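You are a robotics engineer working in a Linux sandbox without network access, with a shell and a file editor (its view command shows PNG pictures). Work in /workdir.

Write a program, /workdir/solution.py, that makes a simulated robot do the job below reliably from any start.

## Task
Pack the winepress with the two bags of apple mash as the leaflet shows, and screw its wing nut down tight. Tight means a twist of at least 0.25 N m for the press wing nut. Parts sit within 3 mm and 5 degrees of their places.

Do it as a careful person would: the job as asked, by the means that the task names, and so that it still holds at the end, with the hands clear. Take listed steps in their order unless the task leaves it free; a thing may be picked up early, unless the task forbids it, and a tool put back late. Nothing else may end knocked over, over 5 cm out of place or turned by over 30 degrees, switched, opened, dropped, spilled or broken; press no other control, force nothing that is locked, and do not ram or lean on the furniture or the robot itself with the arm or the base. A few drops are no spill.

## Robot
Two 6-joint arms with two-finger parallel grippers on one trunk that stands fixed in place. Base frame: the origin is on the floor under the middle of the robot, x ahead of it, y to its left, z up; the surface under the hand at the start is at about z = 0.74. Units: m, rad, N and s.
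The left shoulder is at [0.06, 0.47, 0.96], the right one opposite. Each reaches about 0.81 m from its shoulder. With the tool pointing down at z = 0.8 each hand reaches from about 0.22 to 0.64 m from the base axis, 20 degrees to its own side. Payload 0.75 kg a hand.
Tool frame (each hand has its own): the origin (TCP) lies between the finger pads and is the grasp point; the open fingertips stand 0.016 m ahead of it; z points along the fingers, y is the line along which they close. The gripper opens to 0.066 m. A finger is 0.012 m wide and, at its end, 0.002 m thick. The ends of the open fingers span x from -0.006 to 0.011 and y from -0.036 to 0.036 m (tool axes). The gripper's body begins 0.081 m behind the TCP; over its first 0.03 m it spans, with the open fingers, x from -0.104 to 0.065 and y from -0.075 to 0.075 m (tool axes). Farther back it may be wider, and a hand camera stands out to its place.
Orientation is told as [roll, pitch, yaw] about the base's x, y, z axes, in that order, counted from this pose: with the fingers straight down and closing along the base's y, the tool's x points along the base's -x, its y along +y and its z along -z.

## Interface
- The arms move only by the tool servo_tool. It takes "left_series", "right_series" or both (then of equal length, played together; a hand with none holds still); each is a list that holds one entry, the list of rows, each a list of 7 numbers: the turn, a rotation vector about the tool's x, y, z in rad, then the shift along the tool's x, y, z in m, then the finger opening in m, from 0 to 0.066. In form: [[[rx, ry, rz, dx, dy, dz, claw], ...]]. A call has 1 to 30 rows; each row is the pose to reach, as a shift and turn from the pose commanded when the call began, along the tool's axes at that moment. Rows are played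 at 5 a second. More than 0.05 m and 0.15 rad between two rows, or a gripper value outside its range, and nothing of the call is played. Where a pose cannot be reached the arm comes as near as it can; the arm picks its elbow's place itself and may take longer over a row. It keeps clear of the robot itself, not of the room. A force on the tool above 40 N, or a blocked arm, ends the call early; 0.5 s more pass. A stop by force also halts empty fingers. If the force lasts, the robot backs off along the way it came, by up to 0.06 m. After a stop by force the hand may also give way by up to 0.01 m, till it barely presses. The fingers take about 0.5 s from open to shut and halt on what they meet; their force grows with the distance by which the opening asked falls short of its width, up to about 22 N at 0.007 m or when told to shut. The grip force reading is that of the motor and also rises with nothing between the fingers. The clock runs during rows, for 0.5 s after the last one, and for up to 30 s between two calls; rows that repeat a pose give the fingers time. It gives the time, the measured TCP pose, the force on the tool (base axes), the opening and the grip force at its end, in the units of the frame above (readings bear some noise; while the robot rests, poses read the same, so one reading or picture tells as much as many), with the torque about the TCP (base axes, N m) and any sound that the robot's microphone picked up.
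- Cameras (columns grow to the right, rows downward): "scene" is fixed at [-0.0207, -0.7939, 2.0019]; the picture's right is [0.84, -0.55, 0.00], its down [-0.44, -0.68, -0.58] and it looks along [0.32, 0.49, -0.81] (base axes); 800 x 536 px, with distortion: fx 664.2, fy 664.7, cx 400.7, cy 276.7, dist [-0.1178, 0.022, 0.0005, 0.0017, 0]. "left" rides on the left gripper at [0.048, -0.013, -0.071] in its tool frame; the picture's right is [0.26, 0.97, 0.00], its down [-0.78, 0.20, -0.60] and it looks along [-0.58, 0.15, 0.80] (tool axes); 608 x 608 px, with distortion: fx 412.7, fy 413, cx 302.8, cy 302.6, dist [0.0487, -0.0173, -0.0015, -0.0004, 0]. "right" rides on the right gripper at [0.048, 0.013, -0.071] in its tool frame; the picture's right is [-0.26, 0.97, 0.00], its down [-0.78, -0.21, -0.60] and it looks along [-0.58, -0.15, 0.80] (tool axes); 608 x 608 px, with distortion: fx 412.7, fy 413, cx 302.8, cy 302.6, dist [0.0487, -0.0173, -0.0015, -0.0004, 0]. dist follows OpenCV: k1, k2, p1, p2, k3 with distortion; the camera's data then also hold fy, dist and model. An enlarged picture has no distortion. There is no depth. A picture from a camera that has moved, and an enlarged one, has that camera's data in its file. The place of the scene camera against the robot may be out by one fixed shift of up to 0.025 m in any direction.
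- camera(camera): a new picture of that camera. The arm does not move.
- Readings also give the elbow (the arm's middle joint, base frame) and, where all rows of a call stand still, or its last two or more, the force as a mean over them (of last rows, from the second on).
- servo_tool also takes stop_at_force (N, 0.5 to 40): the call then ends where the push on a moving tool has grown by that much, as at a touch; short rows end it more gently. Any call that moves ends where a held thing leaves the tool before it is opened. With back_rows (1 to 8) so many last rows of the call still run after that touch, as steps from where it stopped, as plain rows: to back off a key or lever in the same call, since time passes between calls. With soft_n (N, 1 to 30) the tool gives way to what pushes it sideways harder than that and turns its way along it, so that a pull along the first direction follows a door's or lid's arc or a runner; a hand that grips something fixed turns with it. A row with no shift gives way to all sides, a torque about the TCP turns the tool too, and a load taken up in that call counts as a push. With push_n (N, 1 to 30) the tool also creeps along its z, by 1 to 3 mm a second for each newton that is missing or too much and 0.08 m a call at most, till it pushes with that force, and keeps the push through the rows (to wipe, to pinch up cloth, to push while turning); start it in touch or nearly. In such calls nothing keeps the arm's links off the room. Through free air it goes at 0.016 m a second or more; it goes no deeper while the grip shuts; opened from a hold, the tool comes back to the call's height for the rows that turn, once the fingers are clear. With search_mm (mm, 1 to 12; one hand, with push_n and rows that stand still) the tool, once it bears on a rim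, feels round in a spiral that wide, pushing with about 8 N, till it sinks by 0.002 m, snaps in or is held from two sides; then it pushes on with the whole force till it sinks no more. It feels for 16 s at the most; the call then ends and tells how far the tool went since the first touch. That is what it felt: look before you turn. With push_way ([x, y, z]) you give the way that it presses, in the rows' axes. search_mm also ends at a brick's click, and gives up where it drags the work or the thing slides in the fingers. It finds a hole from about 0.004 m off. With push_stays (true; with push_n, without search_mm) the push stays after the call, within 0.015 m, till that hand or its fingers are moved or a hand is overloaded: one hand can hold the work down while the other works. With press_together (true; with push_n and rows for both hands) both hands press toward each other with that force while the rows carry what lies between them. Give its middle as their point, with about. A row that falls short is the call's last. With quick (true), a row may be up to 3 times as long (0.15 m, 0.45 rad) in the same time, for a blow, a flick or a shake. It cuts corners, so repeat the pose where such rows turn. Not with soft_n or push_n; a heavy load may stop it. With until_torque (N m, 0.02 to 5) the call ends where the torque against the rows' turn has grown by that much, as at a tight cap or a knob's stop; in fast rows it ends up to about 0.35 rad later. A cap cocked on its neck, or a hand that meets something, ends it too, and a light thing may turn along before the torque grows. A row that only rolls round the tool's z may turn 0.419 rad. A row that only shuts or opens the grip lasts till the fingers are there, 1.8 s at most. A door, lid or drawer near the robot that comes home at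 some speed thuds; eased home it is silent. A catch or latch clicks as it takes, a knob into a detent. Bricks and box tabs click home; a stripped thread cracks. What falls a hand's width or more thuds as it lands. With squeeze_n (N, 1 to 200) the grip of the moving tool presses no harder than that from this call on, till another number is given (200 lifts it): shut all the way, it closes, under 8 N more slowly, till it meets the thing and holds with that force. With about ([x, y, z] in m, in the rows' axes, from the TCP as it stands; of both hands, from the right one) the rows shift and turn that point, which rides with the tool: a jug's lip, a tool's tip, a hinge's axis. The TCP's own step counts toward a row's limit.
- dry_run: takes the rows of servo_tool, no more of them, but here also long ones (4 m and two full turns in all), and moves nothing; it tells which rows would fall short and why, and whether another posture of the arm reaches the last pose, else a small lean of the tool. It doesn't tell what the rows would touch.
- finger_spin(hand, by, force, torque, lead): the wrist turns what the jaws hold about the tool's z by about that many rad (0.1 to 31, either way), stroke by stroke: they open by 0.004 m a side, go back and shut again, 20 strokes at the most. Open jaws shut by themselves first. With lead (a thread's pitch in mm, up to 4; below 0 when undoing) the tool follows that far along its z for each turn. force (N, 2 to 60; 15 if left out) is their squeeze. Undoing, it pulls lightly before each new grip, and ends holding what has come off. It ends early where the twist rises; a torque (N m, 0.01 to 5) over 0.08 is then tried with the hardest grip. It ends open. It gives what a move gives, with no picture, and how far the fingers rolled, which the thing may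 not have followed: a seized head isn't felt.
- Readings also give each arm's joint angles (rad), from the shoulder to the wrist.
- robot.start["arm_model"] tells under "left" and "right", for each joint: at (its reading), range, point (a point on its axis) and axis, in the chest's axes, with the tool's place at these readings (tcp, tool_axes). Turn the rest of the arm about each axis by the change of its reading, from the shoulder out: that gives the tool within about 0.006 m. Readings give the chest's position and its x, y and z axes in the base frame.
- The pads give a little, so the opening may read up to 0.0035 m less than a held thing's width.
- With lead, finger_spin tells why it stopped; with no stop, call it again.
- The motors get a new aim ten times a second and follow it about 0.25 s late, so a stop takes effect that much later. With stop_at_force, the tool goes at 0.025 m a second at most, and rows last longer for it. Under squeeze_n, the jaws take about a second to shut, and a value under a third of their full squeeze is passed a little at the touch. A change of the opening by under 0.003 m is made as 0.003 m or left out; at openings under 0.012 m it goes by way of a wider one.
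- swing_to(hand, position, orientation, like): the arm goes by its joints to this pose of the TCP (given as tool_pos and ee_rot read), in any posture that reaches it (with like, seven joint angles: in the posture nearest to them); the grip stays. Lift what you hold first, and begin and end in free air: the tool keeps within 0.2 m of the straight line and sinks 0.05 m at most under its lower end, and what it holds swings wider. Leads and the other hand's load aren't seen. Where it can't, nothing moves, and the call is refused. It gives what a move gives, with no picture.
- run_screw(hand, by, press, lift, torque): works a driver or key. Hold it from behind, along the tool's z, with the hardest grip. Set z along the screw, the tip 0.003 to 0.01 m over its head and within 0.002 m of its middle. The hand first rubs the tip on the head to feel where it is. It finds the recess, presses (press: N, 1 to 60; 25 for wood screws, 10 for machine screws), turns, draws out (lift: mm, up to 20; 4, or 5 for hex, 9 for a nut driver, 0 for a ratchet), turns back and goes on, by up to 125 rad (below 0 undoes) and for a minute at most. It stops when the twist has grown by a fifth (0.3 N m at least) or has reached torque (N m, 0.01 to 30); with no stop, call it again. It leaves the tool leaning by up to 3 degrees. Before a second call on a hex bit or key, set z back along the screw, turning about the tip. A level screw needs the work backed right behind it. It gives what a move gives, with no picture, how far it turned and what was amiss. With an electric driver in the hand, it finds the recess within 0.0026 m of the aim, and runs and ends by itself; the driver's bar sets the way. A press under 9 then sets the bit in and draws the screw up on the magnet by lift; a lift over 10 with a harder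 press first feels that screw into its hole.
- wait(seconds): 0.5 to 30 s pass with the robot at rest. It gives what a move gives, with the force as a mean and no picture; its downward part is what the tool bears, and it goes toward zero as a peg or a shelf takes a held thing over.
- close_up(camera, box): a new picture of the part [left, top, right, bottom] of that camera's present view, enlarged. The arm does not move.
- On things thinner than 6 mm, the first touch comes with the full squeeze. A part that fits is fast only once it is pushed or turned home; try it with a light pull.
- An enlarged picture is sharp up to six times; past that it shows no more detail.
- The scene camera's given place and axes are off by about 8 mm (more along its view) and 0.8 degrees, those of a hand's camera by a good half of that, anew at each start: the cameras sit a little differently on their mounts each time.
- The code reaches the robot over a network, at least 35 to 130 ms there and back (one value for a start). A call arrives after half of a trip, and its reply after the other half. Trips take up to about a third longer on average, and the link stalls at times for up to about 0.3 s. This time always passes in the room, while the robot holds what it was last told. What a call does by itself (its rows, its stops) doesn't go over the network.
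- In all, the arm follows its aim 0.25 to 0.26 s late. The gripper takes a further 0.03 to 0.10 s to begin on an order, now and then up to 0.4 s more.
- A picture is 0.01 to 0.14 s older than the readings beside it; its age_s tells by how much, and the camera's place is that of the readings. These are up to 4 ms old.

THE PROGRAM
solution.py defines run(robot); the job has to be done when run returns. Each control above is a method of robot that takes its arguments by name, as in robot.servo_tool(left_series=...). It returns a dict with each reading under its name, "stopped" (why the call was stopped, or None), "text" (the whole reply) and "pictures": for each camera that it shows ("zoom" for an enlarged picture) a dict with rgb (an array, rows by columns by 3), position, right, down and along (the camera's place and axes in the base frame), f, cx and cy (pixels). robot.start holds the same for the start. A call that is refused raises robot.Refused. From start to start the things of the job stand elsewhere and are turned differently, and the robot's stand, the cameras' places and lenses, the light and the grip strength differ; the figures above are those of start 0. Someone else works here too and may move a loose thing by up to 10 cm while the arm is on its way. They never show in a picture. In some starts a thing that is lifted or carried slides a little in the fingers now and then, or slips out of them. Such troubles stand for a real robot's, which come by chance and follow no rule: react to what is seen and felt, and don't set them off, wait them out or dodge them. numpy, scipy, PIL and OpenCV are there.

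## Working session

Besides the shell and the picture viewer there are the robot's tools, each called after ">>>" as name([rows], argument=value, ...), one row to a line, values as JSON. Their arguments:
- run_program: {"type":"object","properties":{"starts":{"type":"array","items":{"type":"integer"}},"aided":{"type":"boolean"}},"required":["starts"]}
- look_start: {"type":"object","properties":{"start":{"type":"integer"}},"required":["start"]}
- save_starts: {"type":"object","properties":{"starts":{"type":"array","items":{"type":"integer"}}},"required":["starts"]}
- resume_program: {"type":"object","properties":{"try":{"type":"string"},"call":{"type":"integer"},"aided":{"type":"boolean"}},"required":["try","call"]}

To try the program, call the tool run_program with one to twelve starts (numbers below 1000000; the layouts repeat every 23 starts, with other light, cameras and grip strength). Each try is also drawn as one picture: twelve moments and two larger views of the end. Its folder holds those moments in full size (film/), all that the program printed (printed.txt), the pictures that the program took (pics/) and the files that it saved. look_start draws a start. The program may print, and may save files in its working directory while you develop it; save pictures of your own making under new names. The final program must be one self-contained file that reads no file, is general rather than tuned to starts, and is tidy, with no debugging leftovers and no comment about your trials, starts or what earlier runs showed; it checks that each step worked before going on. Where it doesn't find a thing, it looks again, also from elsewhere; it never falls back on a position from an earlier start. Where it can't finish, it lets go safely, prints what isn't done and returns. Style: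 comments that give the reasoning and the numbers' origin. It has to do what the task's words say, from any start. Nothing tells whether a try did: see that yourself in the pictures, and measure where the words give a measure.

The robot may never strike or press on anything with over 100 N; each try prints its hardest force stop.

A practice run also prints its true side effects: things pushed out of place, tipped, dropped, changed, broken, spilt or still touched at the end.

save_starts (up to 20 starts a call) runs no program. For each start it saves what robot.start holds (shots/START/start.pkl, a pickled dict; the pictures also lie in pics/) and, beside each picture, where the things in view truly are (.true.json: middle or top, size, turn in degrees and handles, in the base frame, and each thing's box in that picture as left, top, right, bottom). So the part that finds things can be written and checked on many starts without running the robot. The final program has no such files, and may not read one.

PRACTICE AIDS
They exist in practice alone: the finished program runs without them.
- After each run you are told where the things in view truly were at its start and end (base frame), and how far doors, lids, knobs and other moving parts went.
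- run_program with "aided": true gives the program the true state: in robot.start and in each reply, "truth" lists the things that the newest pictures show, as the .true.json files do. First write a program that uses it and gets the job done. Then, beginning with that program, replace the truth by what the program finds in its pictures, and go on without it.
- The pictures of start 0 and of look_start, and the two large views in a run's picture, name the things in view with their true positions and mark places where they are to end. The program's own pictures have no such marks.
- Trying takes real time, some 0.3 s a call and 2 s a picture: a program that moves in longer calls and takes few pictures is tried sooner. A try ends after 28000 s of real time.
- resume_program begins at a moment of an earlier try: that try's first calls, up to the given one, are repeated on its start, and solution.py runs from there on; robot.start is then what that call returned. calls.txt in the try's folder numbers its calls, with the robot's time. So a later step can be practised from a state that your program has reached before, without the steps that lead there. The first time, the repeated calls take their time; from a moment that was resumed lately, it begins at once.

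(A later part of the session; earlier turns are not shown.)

```bash
cd /workdir && cat src/80_job.py
```

```text
# ---------------------------------------------------------------- the job

def squared_up(lay, grasp):
    """How a part that lay so between the open fingers lies once they have shut on the site of this
    grasp: centred between the pads and turned flat against them."""
    site, across = apply(lay @ grasp, PAD), lay[:3, :3] @ unit(grasp[:3, 1] * (1, 1, 0))
    return pose(site * (1, 0, 1), turn(np.cross(across, (0, 1, 0)))) @ pose(-site) @ lay


def lined_up(thing, target):
    """The pose of a part once it is slid and turned to stand over a target; height and tilt stay."""
    now, then = (flat(*apply(at, thing.shape.middle * (1, 1, 0))[:2], 0, yaw_of(at)) for at in (thing.pose, target))
    return then @ inv(now) @ thing.pose


class Packer:
    """Brings the parts to their places, one at a time."""

    def __init__(self, bench):
        self.bench, self.twist = bench, None
        self.planner = self.errand = None
        self.detours = self.failures = 0        # since a part was last put in its place

    # -- one part

    def grasp(self, arm, thing, k):
        """Close in on a part, looking at it three times, and shut the fingers. Returns how it lies in the hand."""
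        bench, kind = self.bench, thing.kind
        grasp, width = kind.grasps[k], kind.widths[k]

        def look():
            return bench.views_of_press(arm, thing) if thing.place else [bench.look(arm, thing.middle)]

        roomy = reach_gap(bench.room(arm, [thing], alone=False), kind, thing.pose, grasp, width + ROOMY) > 4 * MM
        arm.opening = min(width + (ROOMY if roomy else NARROW + 2 * MM), WIDE_OPEN)
        bench.travel(arm, arm.joints(backed(thing.pose @ grasp, LOOK)))
        views = []
        for ahead, across in ((32 * MM, 7), (0, 3)):
            views += look()
            bench.locate(thing, views, across)
            arm.slide_to(backed(thing.pose @ grasp, ahead), within=1.2 * MM)
        bench.locate(thing, views + look(), 2)
        if norm(step_of(inv(thing.pose @ grasp) @ arm.tool())[:3]) > 1.5 * MM:
            arm.slide_to(thing.pose @ grasp, within=1.2 * MM)
        if arm.force[2] > BEARING:              # fingertips that stand on the table would dig in as they shut
            arm.slide_to(shifted(arm.tool(), 1.5 * MM * UP), 0.15, free=False)
        arm.set_fingers(0)
        if not -8 * MM < arm.width - width < 3 * MM or arm.width < EMPTY:
            thing.fumbles += 1
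            raise Trouble(f"the fingers closed to {arm.width / MM:.0f} mm on the {kind.name}")
        lay = squared_up(inv(arm.tool()) @ thing.pose, grasp)
        # Which way up a fallen block lies, 22 or 24 mm wide, the fingers tell better than pictures.
        if kind is BLOCKS and kind.true[k] and (arm.width > 21.9 * MM) != (width > 23 * MM):
            lay = lay @ pose(BLOCK.middle, about(0, np.pi / 2)) @ pose(-BLOCK.middle)
        return lay

    def hold(self, arm, thing, lay):
        arm.load, arm.grip, arm.gripped, arm.grip_seen = thing, lay, lay, 0.85
        self.errand, thing.place = thing.place, None

    def check_load(self, arm):
        """A dark part may not stand out between the black fingers, so look again from higher up. A pin
        may not show even then; the fingers feel it, and two cameras will see it over the press."""
        for _ in range(3):
            if self.bench.see_load(arm, [self.bench.look(arm, arm.tool()[:3, 3])]):
                return
            arm.slide_to(shifted(arm.tool(arm.goal), 12 * MM * UP), 0.2)
        if arm.load.kind is not PINS or arm.width < EMPTY:
            raise Trouble(f"the {arm.load.kind.name} does not lie in the hand as it should")

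    def take(self, arm, k, thing):
        self.bench.park(arm.twin)
        self.hold(arm, thing, self.grasp(arm, thing, k))
        # At full stretch the part's weight and the shoulder's friction together read like a touch.
        arm.slide_to(shifted(arm.tool(arm.goal), lift_of(thing.kind) * UP), 0.2, within=6 * MM, bearing=2 * BEARING)
        self.check_load(arm)

    def hand_over(self, giver, at, k):
        bench, taker = self.bench, giver.twin
        bench.travel(giver, giver.joints(at @ inv(giver.grip)))
        self.check_load(giver)
        lay = self.grasp(taker, giver.load, k)
        self.hold(taker, self.let_go(giver, NARROW), lay)
        giver.slide_to(backed(giver.tool(giver.goal), LOOK), 0.25)
        self.check_load(taker)
        bench.park(giver)

    def guide(self, arm, target, within):
        """Bring the held part to a pose, correcting by what the cameras see there. Returns False
        if it has shifted in the fingers, as it does when it catches on something."""
        grip = arm.grip
        for _ in range(3):
            arm.slide_to(target @ inv(arm.grip), 0.2, within=0.7 * within)
            self.bench.see_load(arm, self.bench.views_of_press(arm))
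            if offset(arm.load.shape, grip, arm.grip) > 4 * MM:
                return False
            if offset(arm.load.shape, arm.load.pose, lined_up(arm.load, target)) < within:
                break
        return True

    def entry(self, place, target):
        """Pins and boards have to find their way into the basket halves as these really stand."""
        middle, baskets = apply(target, place.kind.shape.middle), [t for t in self.bench.things if t.place and t.kind is BASKETS]
        if len(baskets) < 2 or place.kind not in (PINS, BOARDS):
            return target
        drifts = np.array([apply(t.pose @ inv(t.place.frame), middle) - middle for t in baskets]) * (1, 1, 0)
        skew = np.cross([t.place.frame[:3, 0] for t in baskets], drifts).sum(0) / (2 * SOCKET[0] * MM)
        return pose(middle + drifts.mean(0), turn(skew * (place.kind is PINS))) @ pose(-middle) @ target

    def lead_in(self, arm, place, turned_by, way):
        """Follow the way into a place, going back one stage whenever the part catches."""
        stage = 0
        for _ in range(len(way) + 6):
            smooth = self.guide(arm, self.entry(place, place.target(turned_by, *way[stage])), 1.0 * MM if stage else 2.5 * MM)
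            stage = stage + 1 if smooth else max(stage - 1, 0)
            if stage == len(way):
                return
        raise Trouble(f"the {place.kind.name} keeps catching on its way in")

    def lower(self, arm, target):
        """Lower the held part by 5 mm at a time, which pushes it lightly, till it is held up. Returns whether
        it is home. A pin whose prongs are over half in sinks by itself, so there the fingers needn't get right down."""
        high = (arm.tool() @ arm.grip)[2, 3] - target[2, 3]
        for _ in range(8):
            arm.slide_to(shifted(target, max(high - 5 * MM, -MM) * UP) @ inv(arm.grip), 0.15, free=False)
            before, high = high, (arm.tool() @ arm.grip)[2, 3] - target[2, 3]
            if before < 4 * MM or before - high < 2 * MM:
                break
        self.bench.see_load(arm, self.bench.views_of_press(arm))
        return arm.load.pose[2, 3] - target[2, 3] < (10 if arm.load.kind is PINS else 4.5) * MM

    def press_home(self, arm, target):
        """Where the part is held up, circle with a light push; if that doesn't sink it, ease it off and line it up anew."""
        angles = np.linspace(0, 4 * np.pi, 17)[1:]
        loops = np.c_[np.cos(angles), np.sin(angles), np.zeros(16)] * np.sin(angles / 4)[:, None]
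        for radius in (2 * MM, 3 * MM, 3 * MM, 4 * MM):
            if self.lower(arm, target):
                return
            pushed = max(arm.load.pose[2, 3] - target[2, 3] - 4 * MM, -MM) * UP
            arm.follow(arm.joints(np.array([shifted(target, pushed + shift) for shift in radius * loops]) @ inv(arm.grip)), 0.04, free=False)
            if self.lower(arm, target):
                return
            self.guide(arm, shifted(target, (arm.load.pose[2, 3] - target[2, 3] + 3 * MM) * UP), 0.7 * MM)
        raise Trouble(f"the {arm.load.kind.name} does not go home")

    def centre(self, arm, target):
        """Pressing home leaves a part a millimetre or two off. Ease it a hair off its seat and correct that."""
        load, height = arm.load, arm.load.pose[2, 3] + 1.5 * MM
        for _ in range(4):
            wanted = lined_up(load, target)
            if offset(load.shape, load.pose, wanted) < 0.9 * MM:
                return
            arm.slide_to(shifted(wanted, (height - wanted[2, 3]) * UP) @ inv(arm.grip), 0.15, within=0.7 * MM)
            self.bench.see_load(arm, self.bench.views_of_press(arm))

    def let_go(self, arm, spare):
        thing, arm.load = arm.load, None
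        thing.expect(arm.tool() @ arm.grip)
        arm.set_fingers(arm.width + 2 * MM + spare)
        return thing

    def start_thread(self, arm, place, turned_by):
        """Give the nut up to a quarter turn. If the arm is stopped in that, the nut is on its thread all the same."""
        for twist in np.arange(1, 7) * 15 * DEG:
            tool = place.target(turned_by - twist, 0, -3 * MM) @ inv(arm.grip)
            if arm.line(tool) is None or arm.line(backed(tool, LOOK), tool) is None:
                return
            try:
                arm.slide_to(tool, free=False)
            except Trouble:
                return arm.anchor()

    def put(self, arm, place, turned_by):
        bench, kind, way = self.bench, place.kind, place.kind.way
        if self.errand is place:                # it was only lifted off its seat, to be put in anew
            way = [(0, lift_of(kind)), way[-1]]
        else:
            bench.travel(arm, arm.joints(place.target(turned_by, *way[0]) @ inv(arm.grip)))
        arm.load.expect(arm.tool() @ arm.grip)
        bench.watch(arm, np.array([place.target(turned_by, out, up) for out, up in (*way, (0, 0))]))
        bench.see_load(arm, bench.views_of_press(arm))
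        self.lead_in(arm, place, turned_by, way)
        self.press_home(arm, self.entry(place, place.target(turned_by)))
        if kind is NUTS:
            self.start_thread(arm, place, turned_by)
        else:
            self.centre(arm, place.target(turned_by))
        self.leave(arm, place)
        self.detours = self.failures = 0

    def set_straight(self, arm, k, thing):
        """Slide a part that rests a little off its place. If it crept as it was let go after an
        earlier such try, it will do so again, so aim off by most of that."""
        bench, place = self.bench, thing.place
        bench.park(arm.twin)
        self.hold(arm, thing, self.grasp(arm, thing, k))
        bench.watch(arm, thing.pose[None])
        bench.see_load(arm, bench.views_of_press(arm))
        self.centre(arm, shifted(place.target(place.nearest_turn(thing.pose)), -0.8 * thing.creep))
        held_at = thing.middle
        self.leave(arm, place)
        thing.creep = np.clip(thing.middle - held_at, -2 * MM, 2 * MM) * (1, 1, 0)

    def leave(self, arm, place):
        thing, views = self.let_go(arm, NARROW), []
        thing.place, thing.inspected, thing.resting, thing.checked = place, thing.pose, False, False
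        thing.times_put += 1
        for back in (30 * MM, 40 * MM):
            arm.slide_to(backed(arm.tool(arm.goal), back), 0.25)
            views += self.bench.views_of_press(arm, thing)
        if not self.bench.inspect(thing, views):
            raise Trouble(f"the {thing.kind.name} is not seen in its place")

    def set_down(self, arm, rests):
        """Set the load down on the table in the first of these ways that can be done, if any."""
        bench, spots = self.bench, ((self.planner.stopover(arm, *rest), rest[1]) for rest in rests)
        at, fall = next((spot for spot in spots if spot[0] is not None), (None, None))
        if at is None:
            return False
        bench.travel(arm, arm.joints(shifted(at, LIFT * UP) @ inv(arm.grip)))
        bench.see_load(arm, [bench.look(arm, at[:3, 3])])
        arm.slide_to(shifted(at, 3 * MM * UP) @ inv(arm.grip), 0.2, within=2 * MM)
        arm.slide_to(shifted(at, -2 * MM * UP) @ inv(arm.grip), 0.15, free=False)
        thing = self.let_go(arm, ROOMY - 2 * MM)
        thing.expect(at @ fall)
        arm.slide_to(backed(arm.tool(arm.goal), LOOK))
        if thing.upright and thing.kind is not PINS:
            bench.locate(thing, [bench.look(arm, thing.middle)], 4)
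        else:
            bench.lose(thing)                   # it may have settled any way
        return True

    def deliver(self, arm):
        """Put the load in its place. If this hand can't, set it down for a better grasp or pass it on."""
        for _ in range(3):
            offer = self.planner.place(arm)
            if offer:
                return self.put(arm, *offer)
            self.detours += 1
            if self.set_down(arm, arm.load.kind.rests):
                return None
            offer = self.planner.meeting(arm)
            if offer is None:
                break
            self.hand_over(arm, *offer)
            arm = arm.twin
        raise Trouble(f"the {arm.load.kind.name} can't be brought to its place as it is held")

    def choose(self, things, places, limit):
        self.planner = Planner(self.bench, things, places, np.clip(2 * (self.failures - 1), 0, 5))
        return self.planner.pick(limit)

    def shove(self, things):
        """Shove the first of these that a hand gets at. Returns whether there was one."""
        shoves = (Shove(self.bench, thing) for thing in things if not thing.place)
        shove = next((shove for shove in shoves if shove.offer), None)
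        if shove:
            shove.carry_out()
        return shove is not None

    def bring_one(self, places):
        kind = places[0].kind
        things = [t for t in self.bench.things if t.kind is kind and t.place in (None, *places)]
        if not things:
            raise Trouble(f"no {kind.name} is in sight")
        if self.shove(t for t in things if t.fumbles > 2):
            return
        offer = self.choose(things, places, np.inf if self.detours else 7.5)
        if offer and offer[2].slides_home:
            self.set_straight(*offer)
        elif offer:
            self.take(*offer)
            self.deliver(offer[0])
        elif not self.shove(things):
            raise Trouble(f"no hand gets at a {kind.name}")

    def take_off(self, thing):
        """Take a part out of the press again, the way it went in, and set it down."""
        place, turned_by = thing.place, thing.place.nearest_turn(thing.pose)
        if thing.kind is NUTS:
            self.twist = None
            Crank(self.bench, thing, -1).undo(place.frame[2, 3] + PITCH)
        offer = self.choose([thing], [place], 0)
        if offer is None:
            raise Trouble(f"no grasp gets the {thing.kind.name} out again")
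        self.take(*offer)
        arm = offer[0]
        for out, up in (stage for stage in thing.kind.way[::-1] if stage[1] >= lift_of(thing.kind)):
            arm.slide_to(shifted(arm.tool(arm.goal), (place.target(turned_by, out, up) - thing.pose)[:3, 3]), 0.2)
            thing.expect(arm.tool(arm.goal) @ arm.grip)
        self.unload(arm)

    # -- after a mishap

    def draw_back(self, arm):
        """Get an empty hand clear of whatever it may be near, and park it."""
        if abs(arm.goal - arm.parked).max() > 0.1:
            if arm.width > EMPTY:
                arm.set_fingers(max(arm.opening, arm.width + NARROW))
            back = arm.line(backed(arm.tool(), 50 * MM))
            if back is not None:
                arm.follow(back[1:], 0.3)
            self.bench.park(arm)

    def unload(self, arm):
        """Lift the load clear and set it down: as it should rest, else as it hangs, else with the hand more upright."""
        raised = arm.line(shifted(arm.tool(), lift_of(arm.load.kind) * UP))
        if raised is not None:
            arm.follow(raised[1:], 0.2)
        self.bench.see_load(arm, [self.bench.look(arm, arm.tool()[:3, 3])])
        fingers = arm.tool()[:3, 2]
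        righting = unit(np.cross(UP, fingers)) * np.arccos(-fingers[2])
        hanging = [(turn(share * righting) @ arm.load.pose[:3, :3], np.eye(4)) for share in (0, 0.3, 0.6, 1)]
        if not self.set_down(arm, [*arm.load.kind.rests, *hanging]):
            raise Trouble(f"there is no free spot for the {arm.load.kind.name}")

    def free_hands(self):
        bench = self.bench
        for arm in bench.arms:
            if not arm.anchored:
                bench.mishaps.append(arm.tool()[:3, 3])
                arm.anchor()
            if arm.load:
                arm.set_fingers(0)
                if arm.width < EMPTY:
                    bench.lose(self.let_go(arm, 0))
        for arm in sorted(bench.arms, key=lambda arm: arm.load is not None):
            if arm.load:
                self.unload(arm)
            self.draw_back(arm)

    def recover(self):
        self.free_hands()
        self.bench.survey()

    # -- the whole job

    def above(self, place):
        """The parts that later steps have put in, the last step's first."""
        index = next(index for index, step in enumerate(self.bench.steps) if place in step)
        return [t for step in self.bench.steps[:index:-1] for t in self.bench.things if t.place in step]

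    def sits_well(self, thing):
        """A fresh part is held to about half the tolerance, since later steps may nudge it. One that has others
        on it is held to what the pictures' own error leaves; for a pin, which is small, that is less.
        The more often it was put, the more is let pass."""
        above = self.above(thing.place)
        if any(t.kind is not PINS for t in above):
            share = 0.7 if thing.kind is PINS else min(0.78 + 0.03 * len(above), 0.92)
            return thing.place.miss(thing.inspected) < share + 0.03 * thing.times_put
        return thing.resting and thing.place.miss(thing.pose, fresh=True) < 0.45 + 0.1 * thing.times_put

    def open_places(self):
        """Those of the first step that has any."""
        steps = ([p for p in step if not any(t.place is p and self.sits_well(t) for t in self.bench.things)] for step in self.bench.steps)
        return next(filter(None, steps), [])

    def screw_down(self):
        for thing in self.bench.things:
            thing.checked = False
        self.twist = Crank(self.bench, next(t for t in self.bench.things if t.kind is NUTS), 1).screw_down()

    def see_to(self, places):
        """Pins are always within reach, and they leave a basket half play enough to slide it.
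        Anything else that lies on a faulty part has to come off first."""
        kind, above = places[0].kind, self.above(places[0])
        slight = all(any(t.place is p and t.slides_home and t.times_put < 4 for t in self.bench.things) for p in places)
        if not above or kind is PINS or slight and kind is BASKETS and above[0].kind is PINS:
            self.bring_one(places)
        else:
            self.take_off(above[0])

    def next_move(self):
        """Do what comes next, but first find what is lost and check each step that seems finished.
        Returns whether there was anything left to do."""
        bench = self.bench
        if bench.mishaps or any(map(bench.missing, KINDS)) or not bench.undisturbed():
            bench.survey()
        places = self.open_places()
        step = next((step for step in bench.steps if places and places[0] in step), [])
        if any(t.place and not t.checked and t.place not in step and t.kind is not NUTS for t in bench.things):
            bench.check_press()
        elif places:
            self.see_to(places)
        elif self.twist:
            return False
        else:
            self.screw_down()
        return True

    def pack(self):
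        """Make move after move, putting things in order after each mishap, for as long as there is hope."""
        shaken, most, moves = False, 0, 0
        while moves < 45:
            placed = sum(thing.place is not None for thing in self.bench.things)
            moves, most = (0, placed) if placed > most else (moves + 1, most)
            try:
                if shaken:
                    self.recover()
                elif not self.next_move():
                    return
                shaken = False
            except SETBACKS as trouble:
                print(f"Trying again: {trouble}.")
                shaken, self.failures = True, self.failures + 1
        raise Trouble("it did not work out after many tries")

    def stand_back(self):
        for _ in range(3):
            try:
                return self.free_hands()
            except SETBACKS as trouble:
                print(f"Could not draw back: {trouble}.")

    def report(self):
        for places in self.bench.steps[:-1]:
            for place in places:
                if not any(t.place is place and t.resting and place.miss(t.inspected) < 1 for t in self.bench.things):
                    print(f"Not done: a {place.kind.name} is not in its place.")
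        print(f"The wing nut is tight, at about {self.twist:.2f} N m." if self.twist else "Not done: the wing nut is not tight.")


def run(robot):
    bench, packer = Bench(robot), None
    try:
        bench.set_up()
        packer = Packer(bench)
        packer.pack()
    except SETBACKS as trouble:
        print(f"Stopping: {trouble}.")
    if packer:
        packer.stand_back()
        packer.report()
    else:
        print("Not done: nothing has been packed.")
```

```bash
cd /workdir && cat src/60_room.py; cat /tmp/d242.py /tmp/d254.py dev/exam.py; cat tools/sum.sh
```

```text
# ---------------------------------------------------------------- keeping clear

WIDE = 16 * MM                      # berth on the way from one spot to another
SNUG = 1.2 * MM                     # least gap beside a finger that pictures guide
LEVERS = np.array([0.5, 0.5, 0.35, 0.15, 0.2, 0.08])    # roughly how far the hand goes for each joint's radian


def to_segment(points, a, b):
    along = b - a
    share = ((points - a) * along).sum(-1, keepdims=True) / ((along * along).sum(-1, keepdims=True) + 1e-12)
    return norm(points - a - np.clip(share, 0, 1) * along)


def carry(tools, points):
    return (points @ np.swapaxes(tools[:, :3, :3], 1, 2) + tools[:, None, :3, 3]).astype(np.float32)


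def gaps_to(points, bodies, far):
    """For points [pose, point, xyz]: each pose's least distance from the bodies, up to `far`."""
    gap, centres = np.full(points.shape[:2], far), points.mean(1)
    spans = norm(points - centres[:, None]).max(1)
    for body in bodies:
        shape = body.shape
        close = np.flatnonzero(norm(centres - apply(body.pose, shape.middle)) < spans + shape.radius + far)
        local = (points[close] - body.pose[:3, 3].astype(np.float32)) @ body.pose[:3, :3].astype(np.float32)
        rows, columns = np.nonzero((abs(local - shape.middle) < shape.half + far).all(2))
        for part in (slice(k, k + 8000) for k in range(0, len(rows), 8000)):
            cells = close[rows[part]], columns[part]
            gap[cells] = np.minimum(gap[cells], shape.distance(local[rows[part], columns[part]]))
    return gap.min(1)


class Room:
    """Everything that one arm must not touch: bodies, the table, the walls and the robot itself."""

    def __init__(self, arm, bodies, area):
        self.arm, self.bodies, self.area = arm, bodies, area

    def gaps(self, points, bodies, far):
        x, y, z = np.moveaxis(points, -1, 0)
        # Walls stand behind and to the left of the table; the robot's plinth is 0.09 higher than it.
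        room = np.minimum.reduce([z - TABLE, self.area[1] - x, np.maximum(self.area[3] + 0.02 - y, 0.2 - x),
                                  np.maximum(z - TABLE - 0.09, x - 0.2)])
        return np.minimum(room.min(1), gaps_to(points, bodies, far))

    def clearance(self, q, opening, grip=None, shape=None, between_fingers=(), fine=True, far=WIDE + 2 * MM):
        """The least gap for each posture. The hand's body and the arm, which pictures don't guide,
        count as fatter than they are. `shape` rides in the hand at the pose `grip`."""
        arm, spacing = self.arm, (4 if fine else 9) * MM
        elbow, wrist, tools = forward(q + arm.errors[:6])
        elbow, wrist, tools = apply(arm.base, elbow), apply(arm.base, wrist), arm.base @ tools
        points = [part[side].cloud(step_size) + (0, side * opening / 2, 0) for side in (1, -1)
                  for part, step_size in ((FINGER_TIPS, spacing), (FINGERS, 2 * spacing))]
        if shape is not None:
            points.append(apply(grip, shape.cloud(9 * MM)))
        limbs = np.stack([*np.linspace(elbow, wrist, 9), wrist + 0.04 * tools[:, :3, 2]], 1)
        everything = self.bodies + list(between_fingers)
        fingers = carry(tools, np.vstack(points))
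        gap = [self.gaps(fingers, self.bodies, far), np.where(gaps_to(fingers, between_fingers, MM) > 0, far, -far),
               self.gaps(carry(tools, arm.palm.cloud(14 * MM)), everything, far + 6 * MM) - 6 * MM,
               self.gaps(limbs.astype(np.float32), everything, far + 0.042) - 0.042]
        hand = carry(tools, np.vstack([arm.palm.cloud(30 * MM), *(p[::6] for p in points)]))
        shoulder = arm.base[:3, 3]
        for a, b, radius in ((shoulder - 0.2 * UP, shoulder, 0.09), (shoulder, elbow[:, None], 0.05)):
            gap.append(to_segment(hand, a, b).min(1) - radius)
        # The housing behind the hand swings close to the forearm; that gap is known well.
        housing = carry(tools, arm.palm.pieces[2])
        gap.append(np.where(to_segment(housing, elbow[:, None], wrist[:, None]).min(1) > 0.036, far, -far))
        return np.min(gap, 0)

    def waypoints(self, ends, count, chance):
        """Postures near either end or on the way between: the hand raised, drawn aside and turned.
        Most of them keep upright what is upright at the ends."""
        share = np.clip(chance.uniform(-0.8, 1.8, (count, 1)), 0, 1)
        q, ups = ends[0] + share * (ends[1] - ends[0]), self.arm.tool(ends)[:, 2, :3]
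        tools = self.arm.tool(q)
        up = np.einsum("nij,nj->ni", tools[:, :3, :3], unit(ups[0] + share * (ups[1] - ups[0])))
        shifts = chance.normal(0, 0.4, (count, 3)) + 0.7 * UP - 0.3 * tools[:, :3, 2]
        shifts[::4, 2] = 0                      # for a way out from under something
        shifts *= 0.02 + 0.26 * chance.random((count, 1)) ** 2
        swings = chance.normal(0, 1.5, (count, 3)) * norm(shifts)[:, None] * (chance.random((count, 3)) ** 3 + UP)
        rots = (Rotation.from_rotvec(swings) * Rotation.from_rotvec(np.cross(up, UP))).as_matrix() @ tools[:, :3, :3]
        others = self.arm.joints(pose(tools[:, :3, 3] + shifts, rots))
        return others[reachable(others) & (abs(others - q).max(1) < 1.3)]

    def nearby(self, path, count, size, chance):
        """Postures scattered about a path, most of them lower than it."""
        fine = between(path, 0.02)
        tools = self.arm.tool(fine[chance.integers(len(fine), size=count)])
        swings = Rotation.from_rotvec(chance.normal(0, size, (count, 3)) * (1, 1, 4)).as_matrix()
        others = self.arm.joints(pose(tools[:, :3, 3] + size * (chance.normal(0, 0.7, (count, 3)) - 0.6 * UP), swings @ tools[:, :3, :3]))
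        return others[reachable(others)]

    def leg_costs(self, nodes):
        """For each two nodes, of which the first two are the ends: the length of the leg between them.
        With a load it counts the more, the more that tips and the farther it would fall."""
        arm, lengths = self.arm, norm((nodes[:, None] - nodes) * LEVERS)
        if not arm.load:
            return lengths + 0.03
        risk, ups = 1, arm.tool(nodes[:2])[:, 2, :3]
        for share in (0.12, 0.37):
            tools = arm.tool(nodes[:, None] + share * (nodes - nodes[:, None]))
            x, _, z = np.moveaxis((tools @ np.r_[apply(arm.grip, arm.load.shape.middle), 1])[..., :3], -1, 0)
            part = (norm(tools[..., 2, :3] - ups.mean(0)) / (12 * DEG)) ** 2
            part += (z - TABLE) / 0.04 * (1 + 4 * np.exp(np.minimum(self.area[0] - x, 0.03) / 0.04))
            risk = risk + (part + part.T) / 4
        return lengths * risk / 4 + 0.04

    def route(self, goal, berth=WIDE):
        """Straight legs in joint space from the arm's present goal to another."""
        arm, ends, chance = self.arm, np.array([self.arm.goal, goal]), np.random.default_rng(0)
        load = (arm.grip, arm.load.shape) if arm.load else (None, None)
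        opening, end_tools = arm.width if arm.load else arm.opening, arm.tool(ends)
        end_gaps = self.clearance(ends, opening, *load, fine=False, far=berth)
        end_gaps = np.minimum(end_gaps - MM, 0.6 * end_gaps)

        def clear(q):
            # Near either end the gap need only grow from what it is there. Elsewhere empty
            # fingers stay above the tallest loose part, wherever that may have been put.
            tools = arm.tool(q)
            away = norm(tools[:, None, :3, 3] - end_tools[:, :3, 3]) + 0.06 * norm(norm(tools[:, None, :3, :3] - end_tools[:, :3, :3]))
            floor = np.minimum((end_tools[:, 2, 3] - 0.004 + 0.3 * away).min(1), TABLE + 0.12)
            good = tools[:, 2, 3] > (TABLE if arm.load else floor)
            need = np.minimum((end_gaps + 0.12 * away).min(1), berth)
            for part in np.array_split(np.flatnonzero(good), good.sum() // 64 + 1) if good.any() else ():
                good[part] = self.clearance(q[part], opening, *load, fine=False, far=berth + 2 * MM) >= need[part]
            return good

        def cheapest_way(nodes, tries):
            """(cost, path) through the nodes. A leg is checked only once the best way uses it,
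            and a snag on it also counts against the legs near it."""
            @lru_cache(None)
            def snag(a, b):
                for spacing in (0.15, 0.025):
                    leg = between(nodes[[a, b]], spacing)
                    hits = leg[~clear(leg)]
                    if len(hits):
                        return hits[len(hits) // 2]

            nodes = np.vstack([ends, nodes[clear(nodes)]])
            plain = self.leg_costs(nodes)
            cost = plain.copy()
            for _ in range(tries):
                before, stops = dijkstra(cost, indices=0, return_predecessors=True)[1], [1]
                while stops[0] > 0:
                    stops.insert(0, before[stops[0]])
                if stops[0] < 0:
                    break
                leg = next((leg for leg in zip(stops, stops[1:]) if snag(*leg) is not None), None)
                if leg is None:
                    return plain[stops[:-1], stops[1:]].sum(), nodes[stops]
                miss = to_segment(snag(*leg) * LEVERS, nodes[:, None] * LEVERS, nodes * LEVERS)
                cost += 0.3 * np.exp(-(miss / 0.03) ** 2)
                cost[leg] = np.inf
            return np.inf, None

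        for count in (100, 250, 400, 400):
            best = cheapest_way(self.waypoints(ends, count, chance), count // 2)
            if best[0] < np.inf:
                for size in (0.06, 0.04, 0.025) if arm.load else ():
                    other = cheapest_way(np.vstack([best[1][1:-1], self.nearby(best[1], 150, size, chance)]), 30)
                    best = min(best, other, key=lambda way: way[0])
                return best[1][1:]
            berth *= 1 if count < 400 else 0.6
        raise Trouble(f"no clear way for the {arm.name} arm")
exec(open('/workdir/dev/off.py').read())
P=load('043_start242',422); b=P.bench
views,_=pickle.load(open('/workdir/runs/043_start242/views.pkl','rb'))
places=P.open_places(); things=[t for t in b.things if t.kind is BASKETS and t.place in (None,*places)]
pl=Planner(b,things,places); o=pl.pick(np.inf); arm=o[0]; place=pl.meant
for v in views:
    if v['call'] in (413,435,457):
        arm.load=things[0]; arm.grip=v['grip']; arm.width=v['width']; grasp=inv(arm.grip); room=b.room(arm,[arm.load])
        print('strain',place_strain(arm,place,0,grasp[None],0.6),'gap',place_gap(room,place,0,grasp,arm.width)/MM, 'no between',
          room.clearance(arm.joints(np.array([backed(place.target(0)@grasp,by) for by in (0,.012,.03,.05,LOOK)])),arm.width+NARROW,far=6*MM)/MM, pl.place(arm))
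exec(open('/workdir/dev/exam.py').read()); note=lambda *a:None
b,views,spot=exam('043_start254',423)
_s=support
def support(every,*bs):
    r=_s(every,*bs); t=bs[0]; print('  ',t.middle,t.pose[2,:3],'z',t.pose[:3,2],r[0],'%.2f'%r[1], '%.0f'%(r[0]*(r[1]-.4))); return r
t=b.make_out(BASKETS,views,spot); print(t.pose)
exec(open('/workdir/dev/off.py').read())
def exam(run,call):
    global _START
    d=glob.glob('/workdir/runs/%s'%run)[0]; _START=int(d.split('start')[-1])
    b,views,spot,truth=restore(d+'/exam_%d.pkl'%call,_Fake()); _D.truth=truth
    return b,views,spot
fit=_fit
def fit(*a,**k): _D.every=_fit(*a,**k); return _D.every
def diag(b,kind,views,spot,pic=None):
    shape=kind.shape; hid=as_hiders(b.bodies()); ev=[Evidence(v,hid,b.area) for v in views]
    cov=lambda at:np.array([e.cover(shape,apply(at,shape.cloud(shape.radius/9))[None].astype(np.float32))[0] for e in ev])/shape.radius**2
    T=[(_to_world()@true_pose(t)[1],t) for t in _D.truth if KIND.get(t['name']) is shape]
    def tr(at):
        th=Thing(kind,at); th.expect(at,spread_of(6,6,8,8),pose(th.middle)); loosen(views,th.middle); e=fit(views,[th]+hid,(9,4,2)); r='%d %.2f'%support(e,th)+' %s'%cov(th.pose)+' '+_tru(kind,th.middle)
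        for v in views: v.camera.expect(v.camera.guess)
        return r
    for P,t in T: print('true',t['centre'],t.get('tilt'),cov(P),tr(P))
    for at in tumbled(shape,ev,spot,b.chance): print(' cand',apply(at,shape.middle),at[2,:3],cov(at),'->',tr(at))
    if pic: cv2.imwrite(pic,tile([v.rgb[...,::-1].clip(0,255).astype(np.uint8) for v in views]+[cv2.resize(np.dstack([np.clip(255*(1-e.stray(shape)[0]),0,255),255*e.stray(shape)[1],0*e.open]).astype(np.uint8),(608,608)) for e in ev],3))
#!/bin/bash
# summary of troubles per run of a batch
for d in /workdir/runs/$1_*; do echo "$(basename $d): $(tail -1 $d/log.txt) | picks $(grep -c PICK $d/log.txt) straight $(grep -c STRAIGHT $d/log.txt) tookoff $(grep -c 'TOOK OFF' $d/log.txt) setdown $(grep -c 'SET DOWN' $d/log.txt) shove $(grep -c SHOVED $d/log.txt)"; grep -E "TROUBLE|Traceback" $d/log.txt | sed 's/stopped in row.*hand)://; s/; the commanded.*//' | cut -c1-120 | head -${2:-8} | sed 's/^/      /'; done
```

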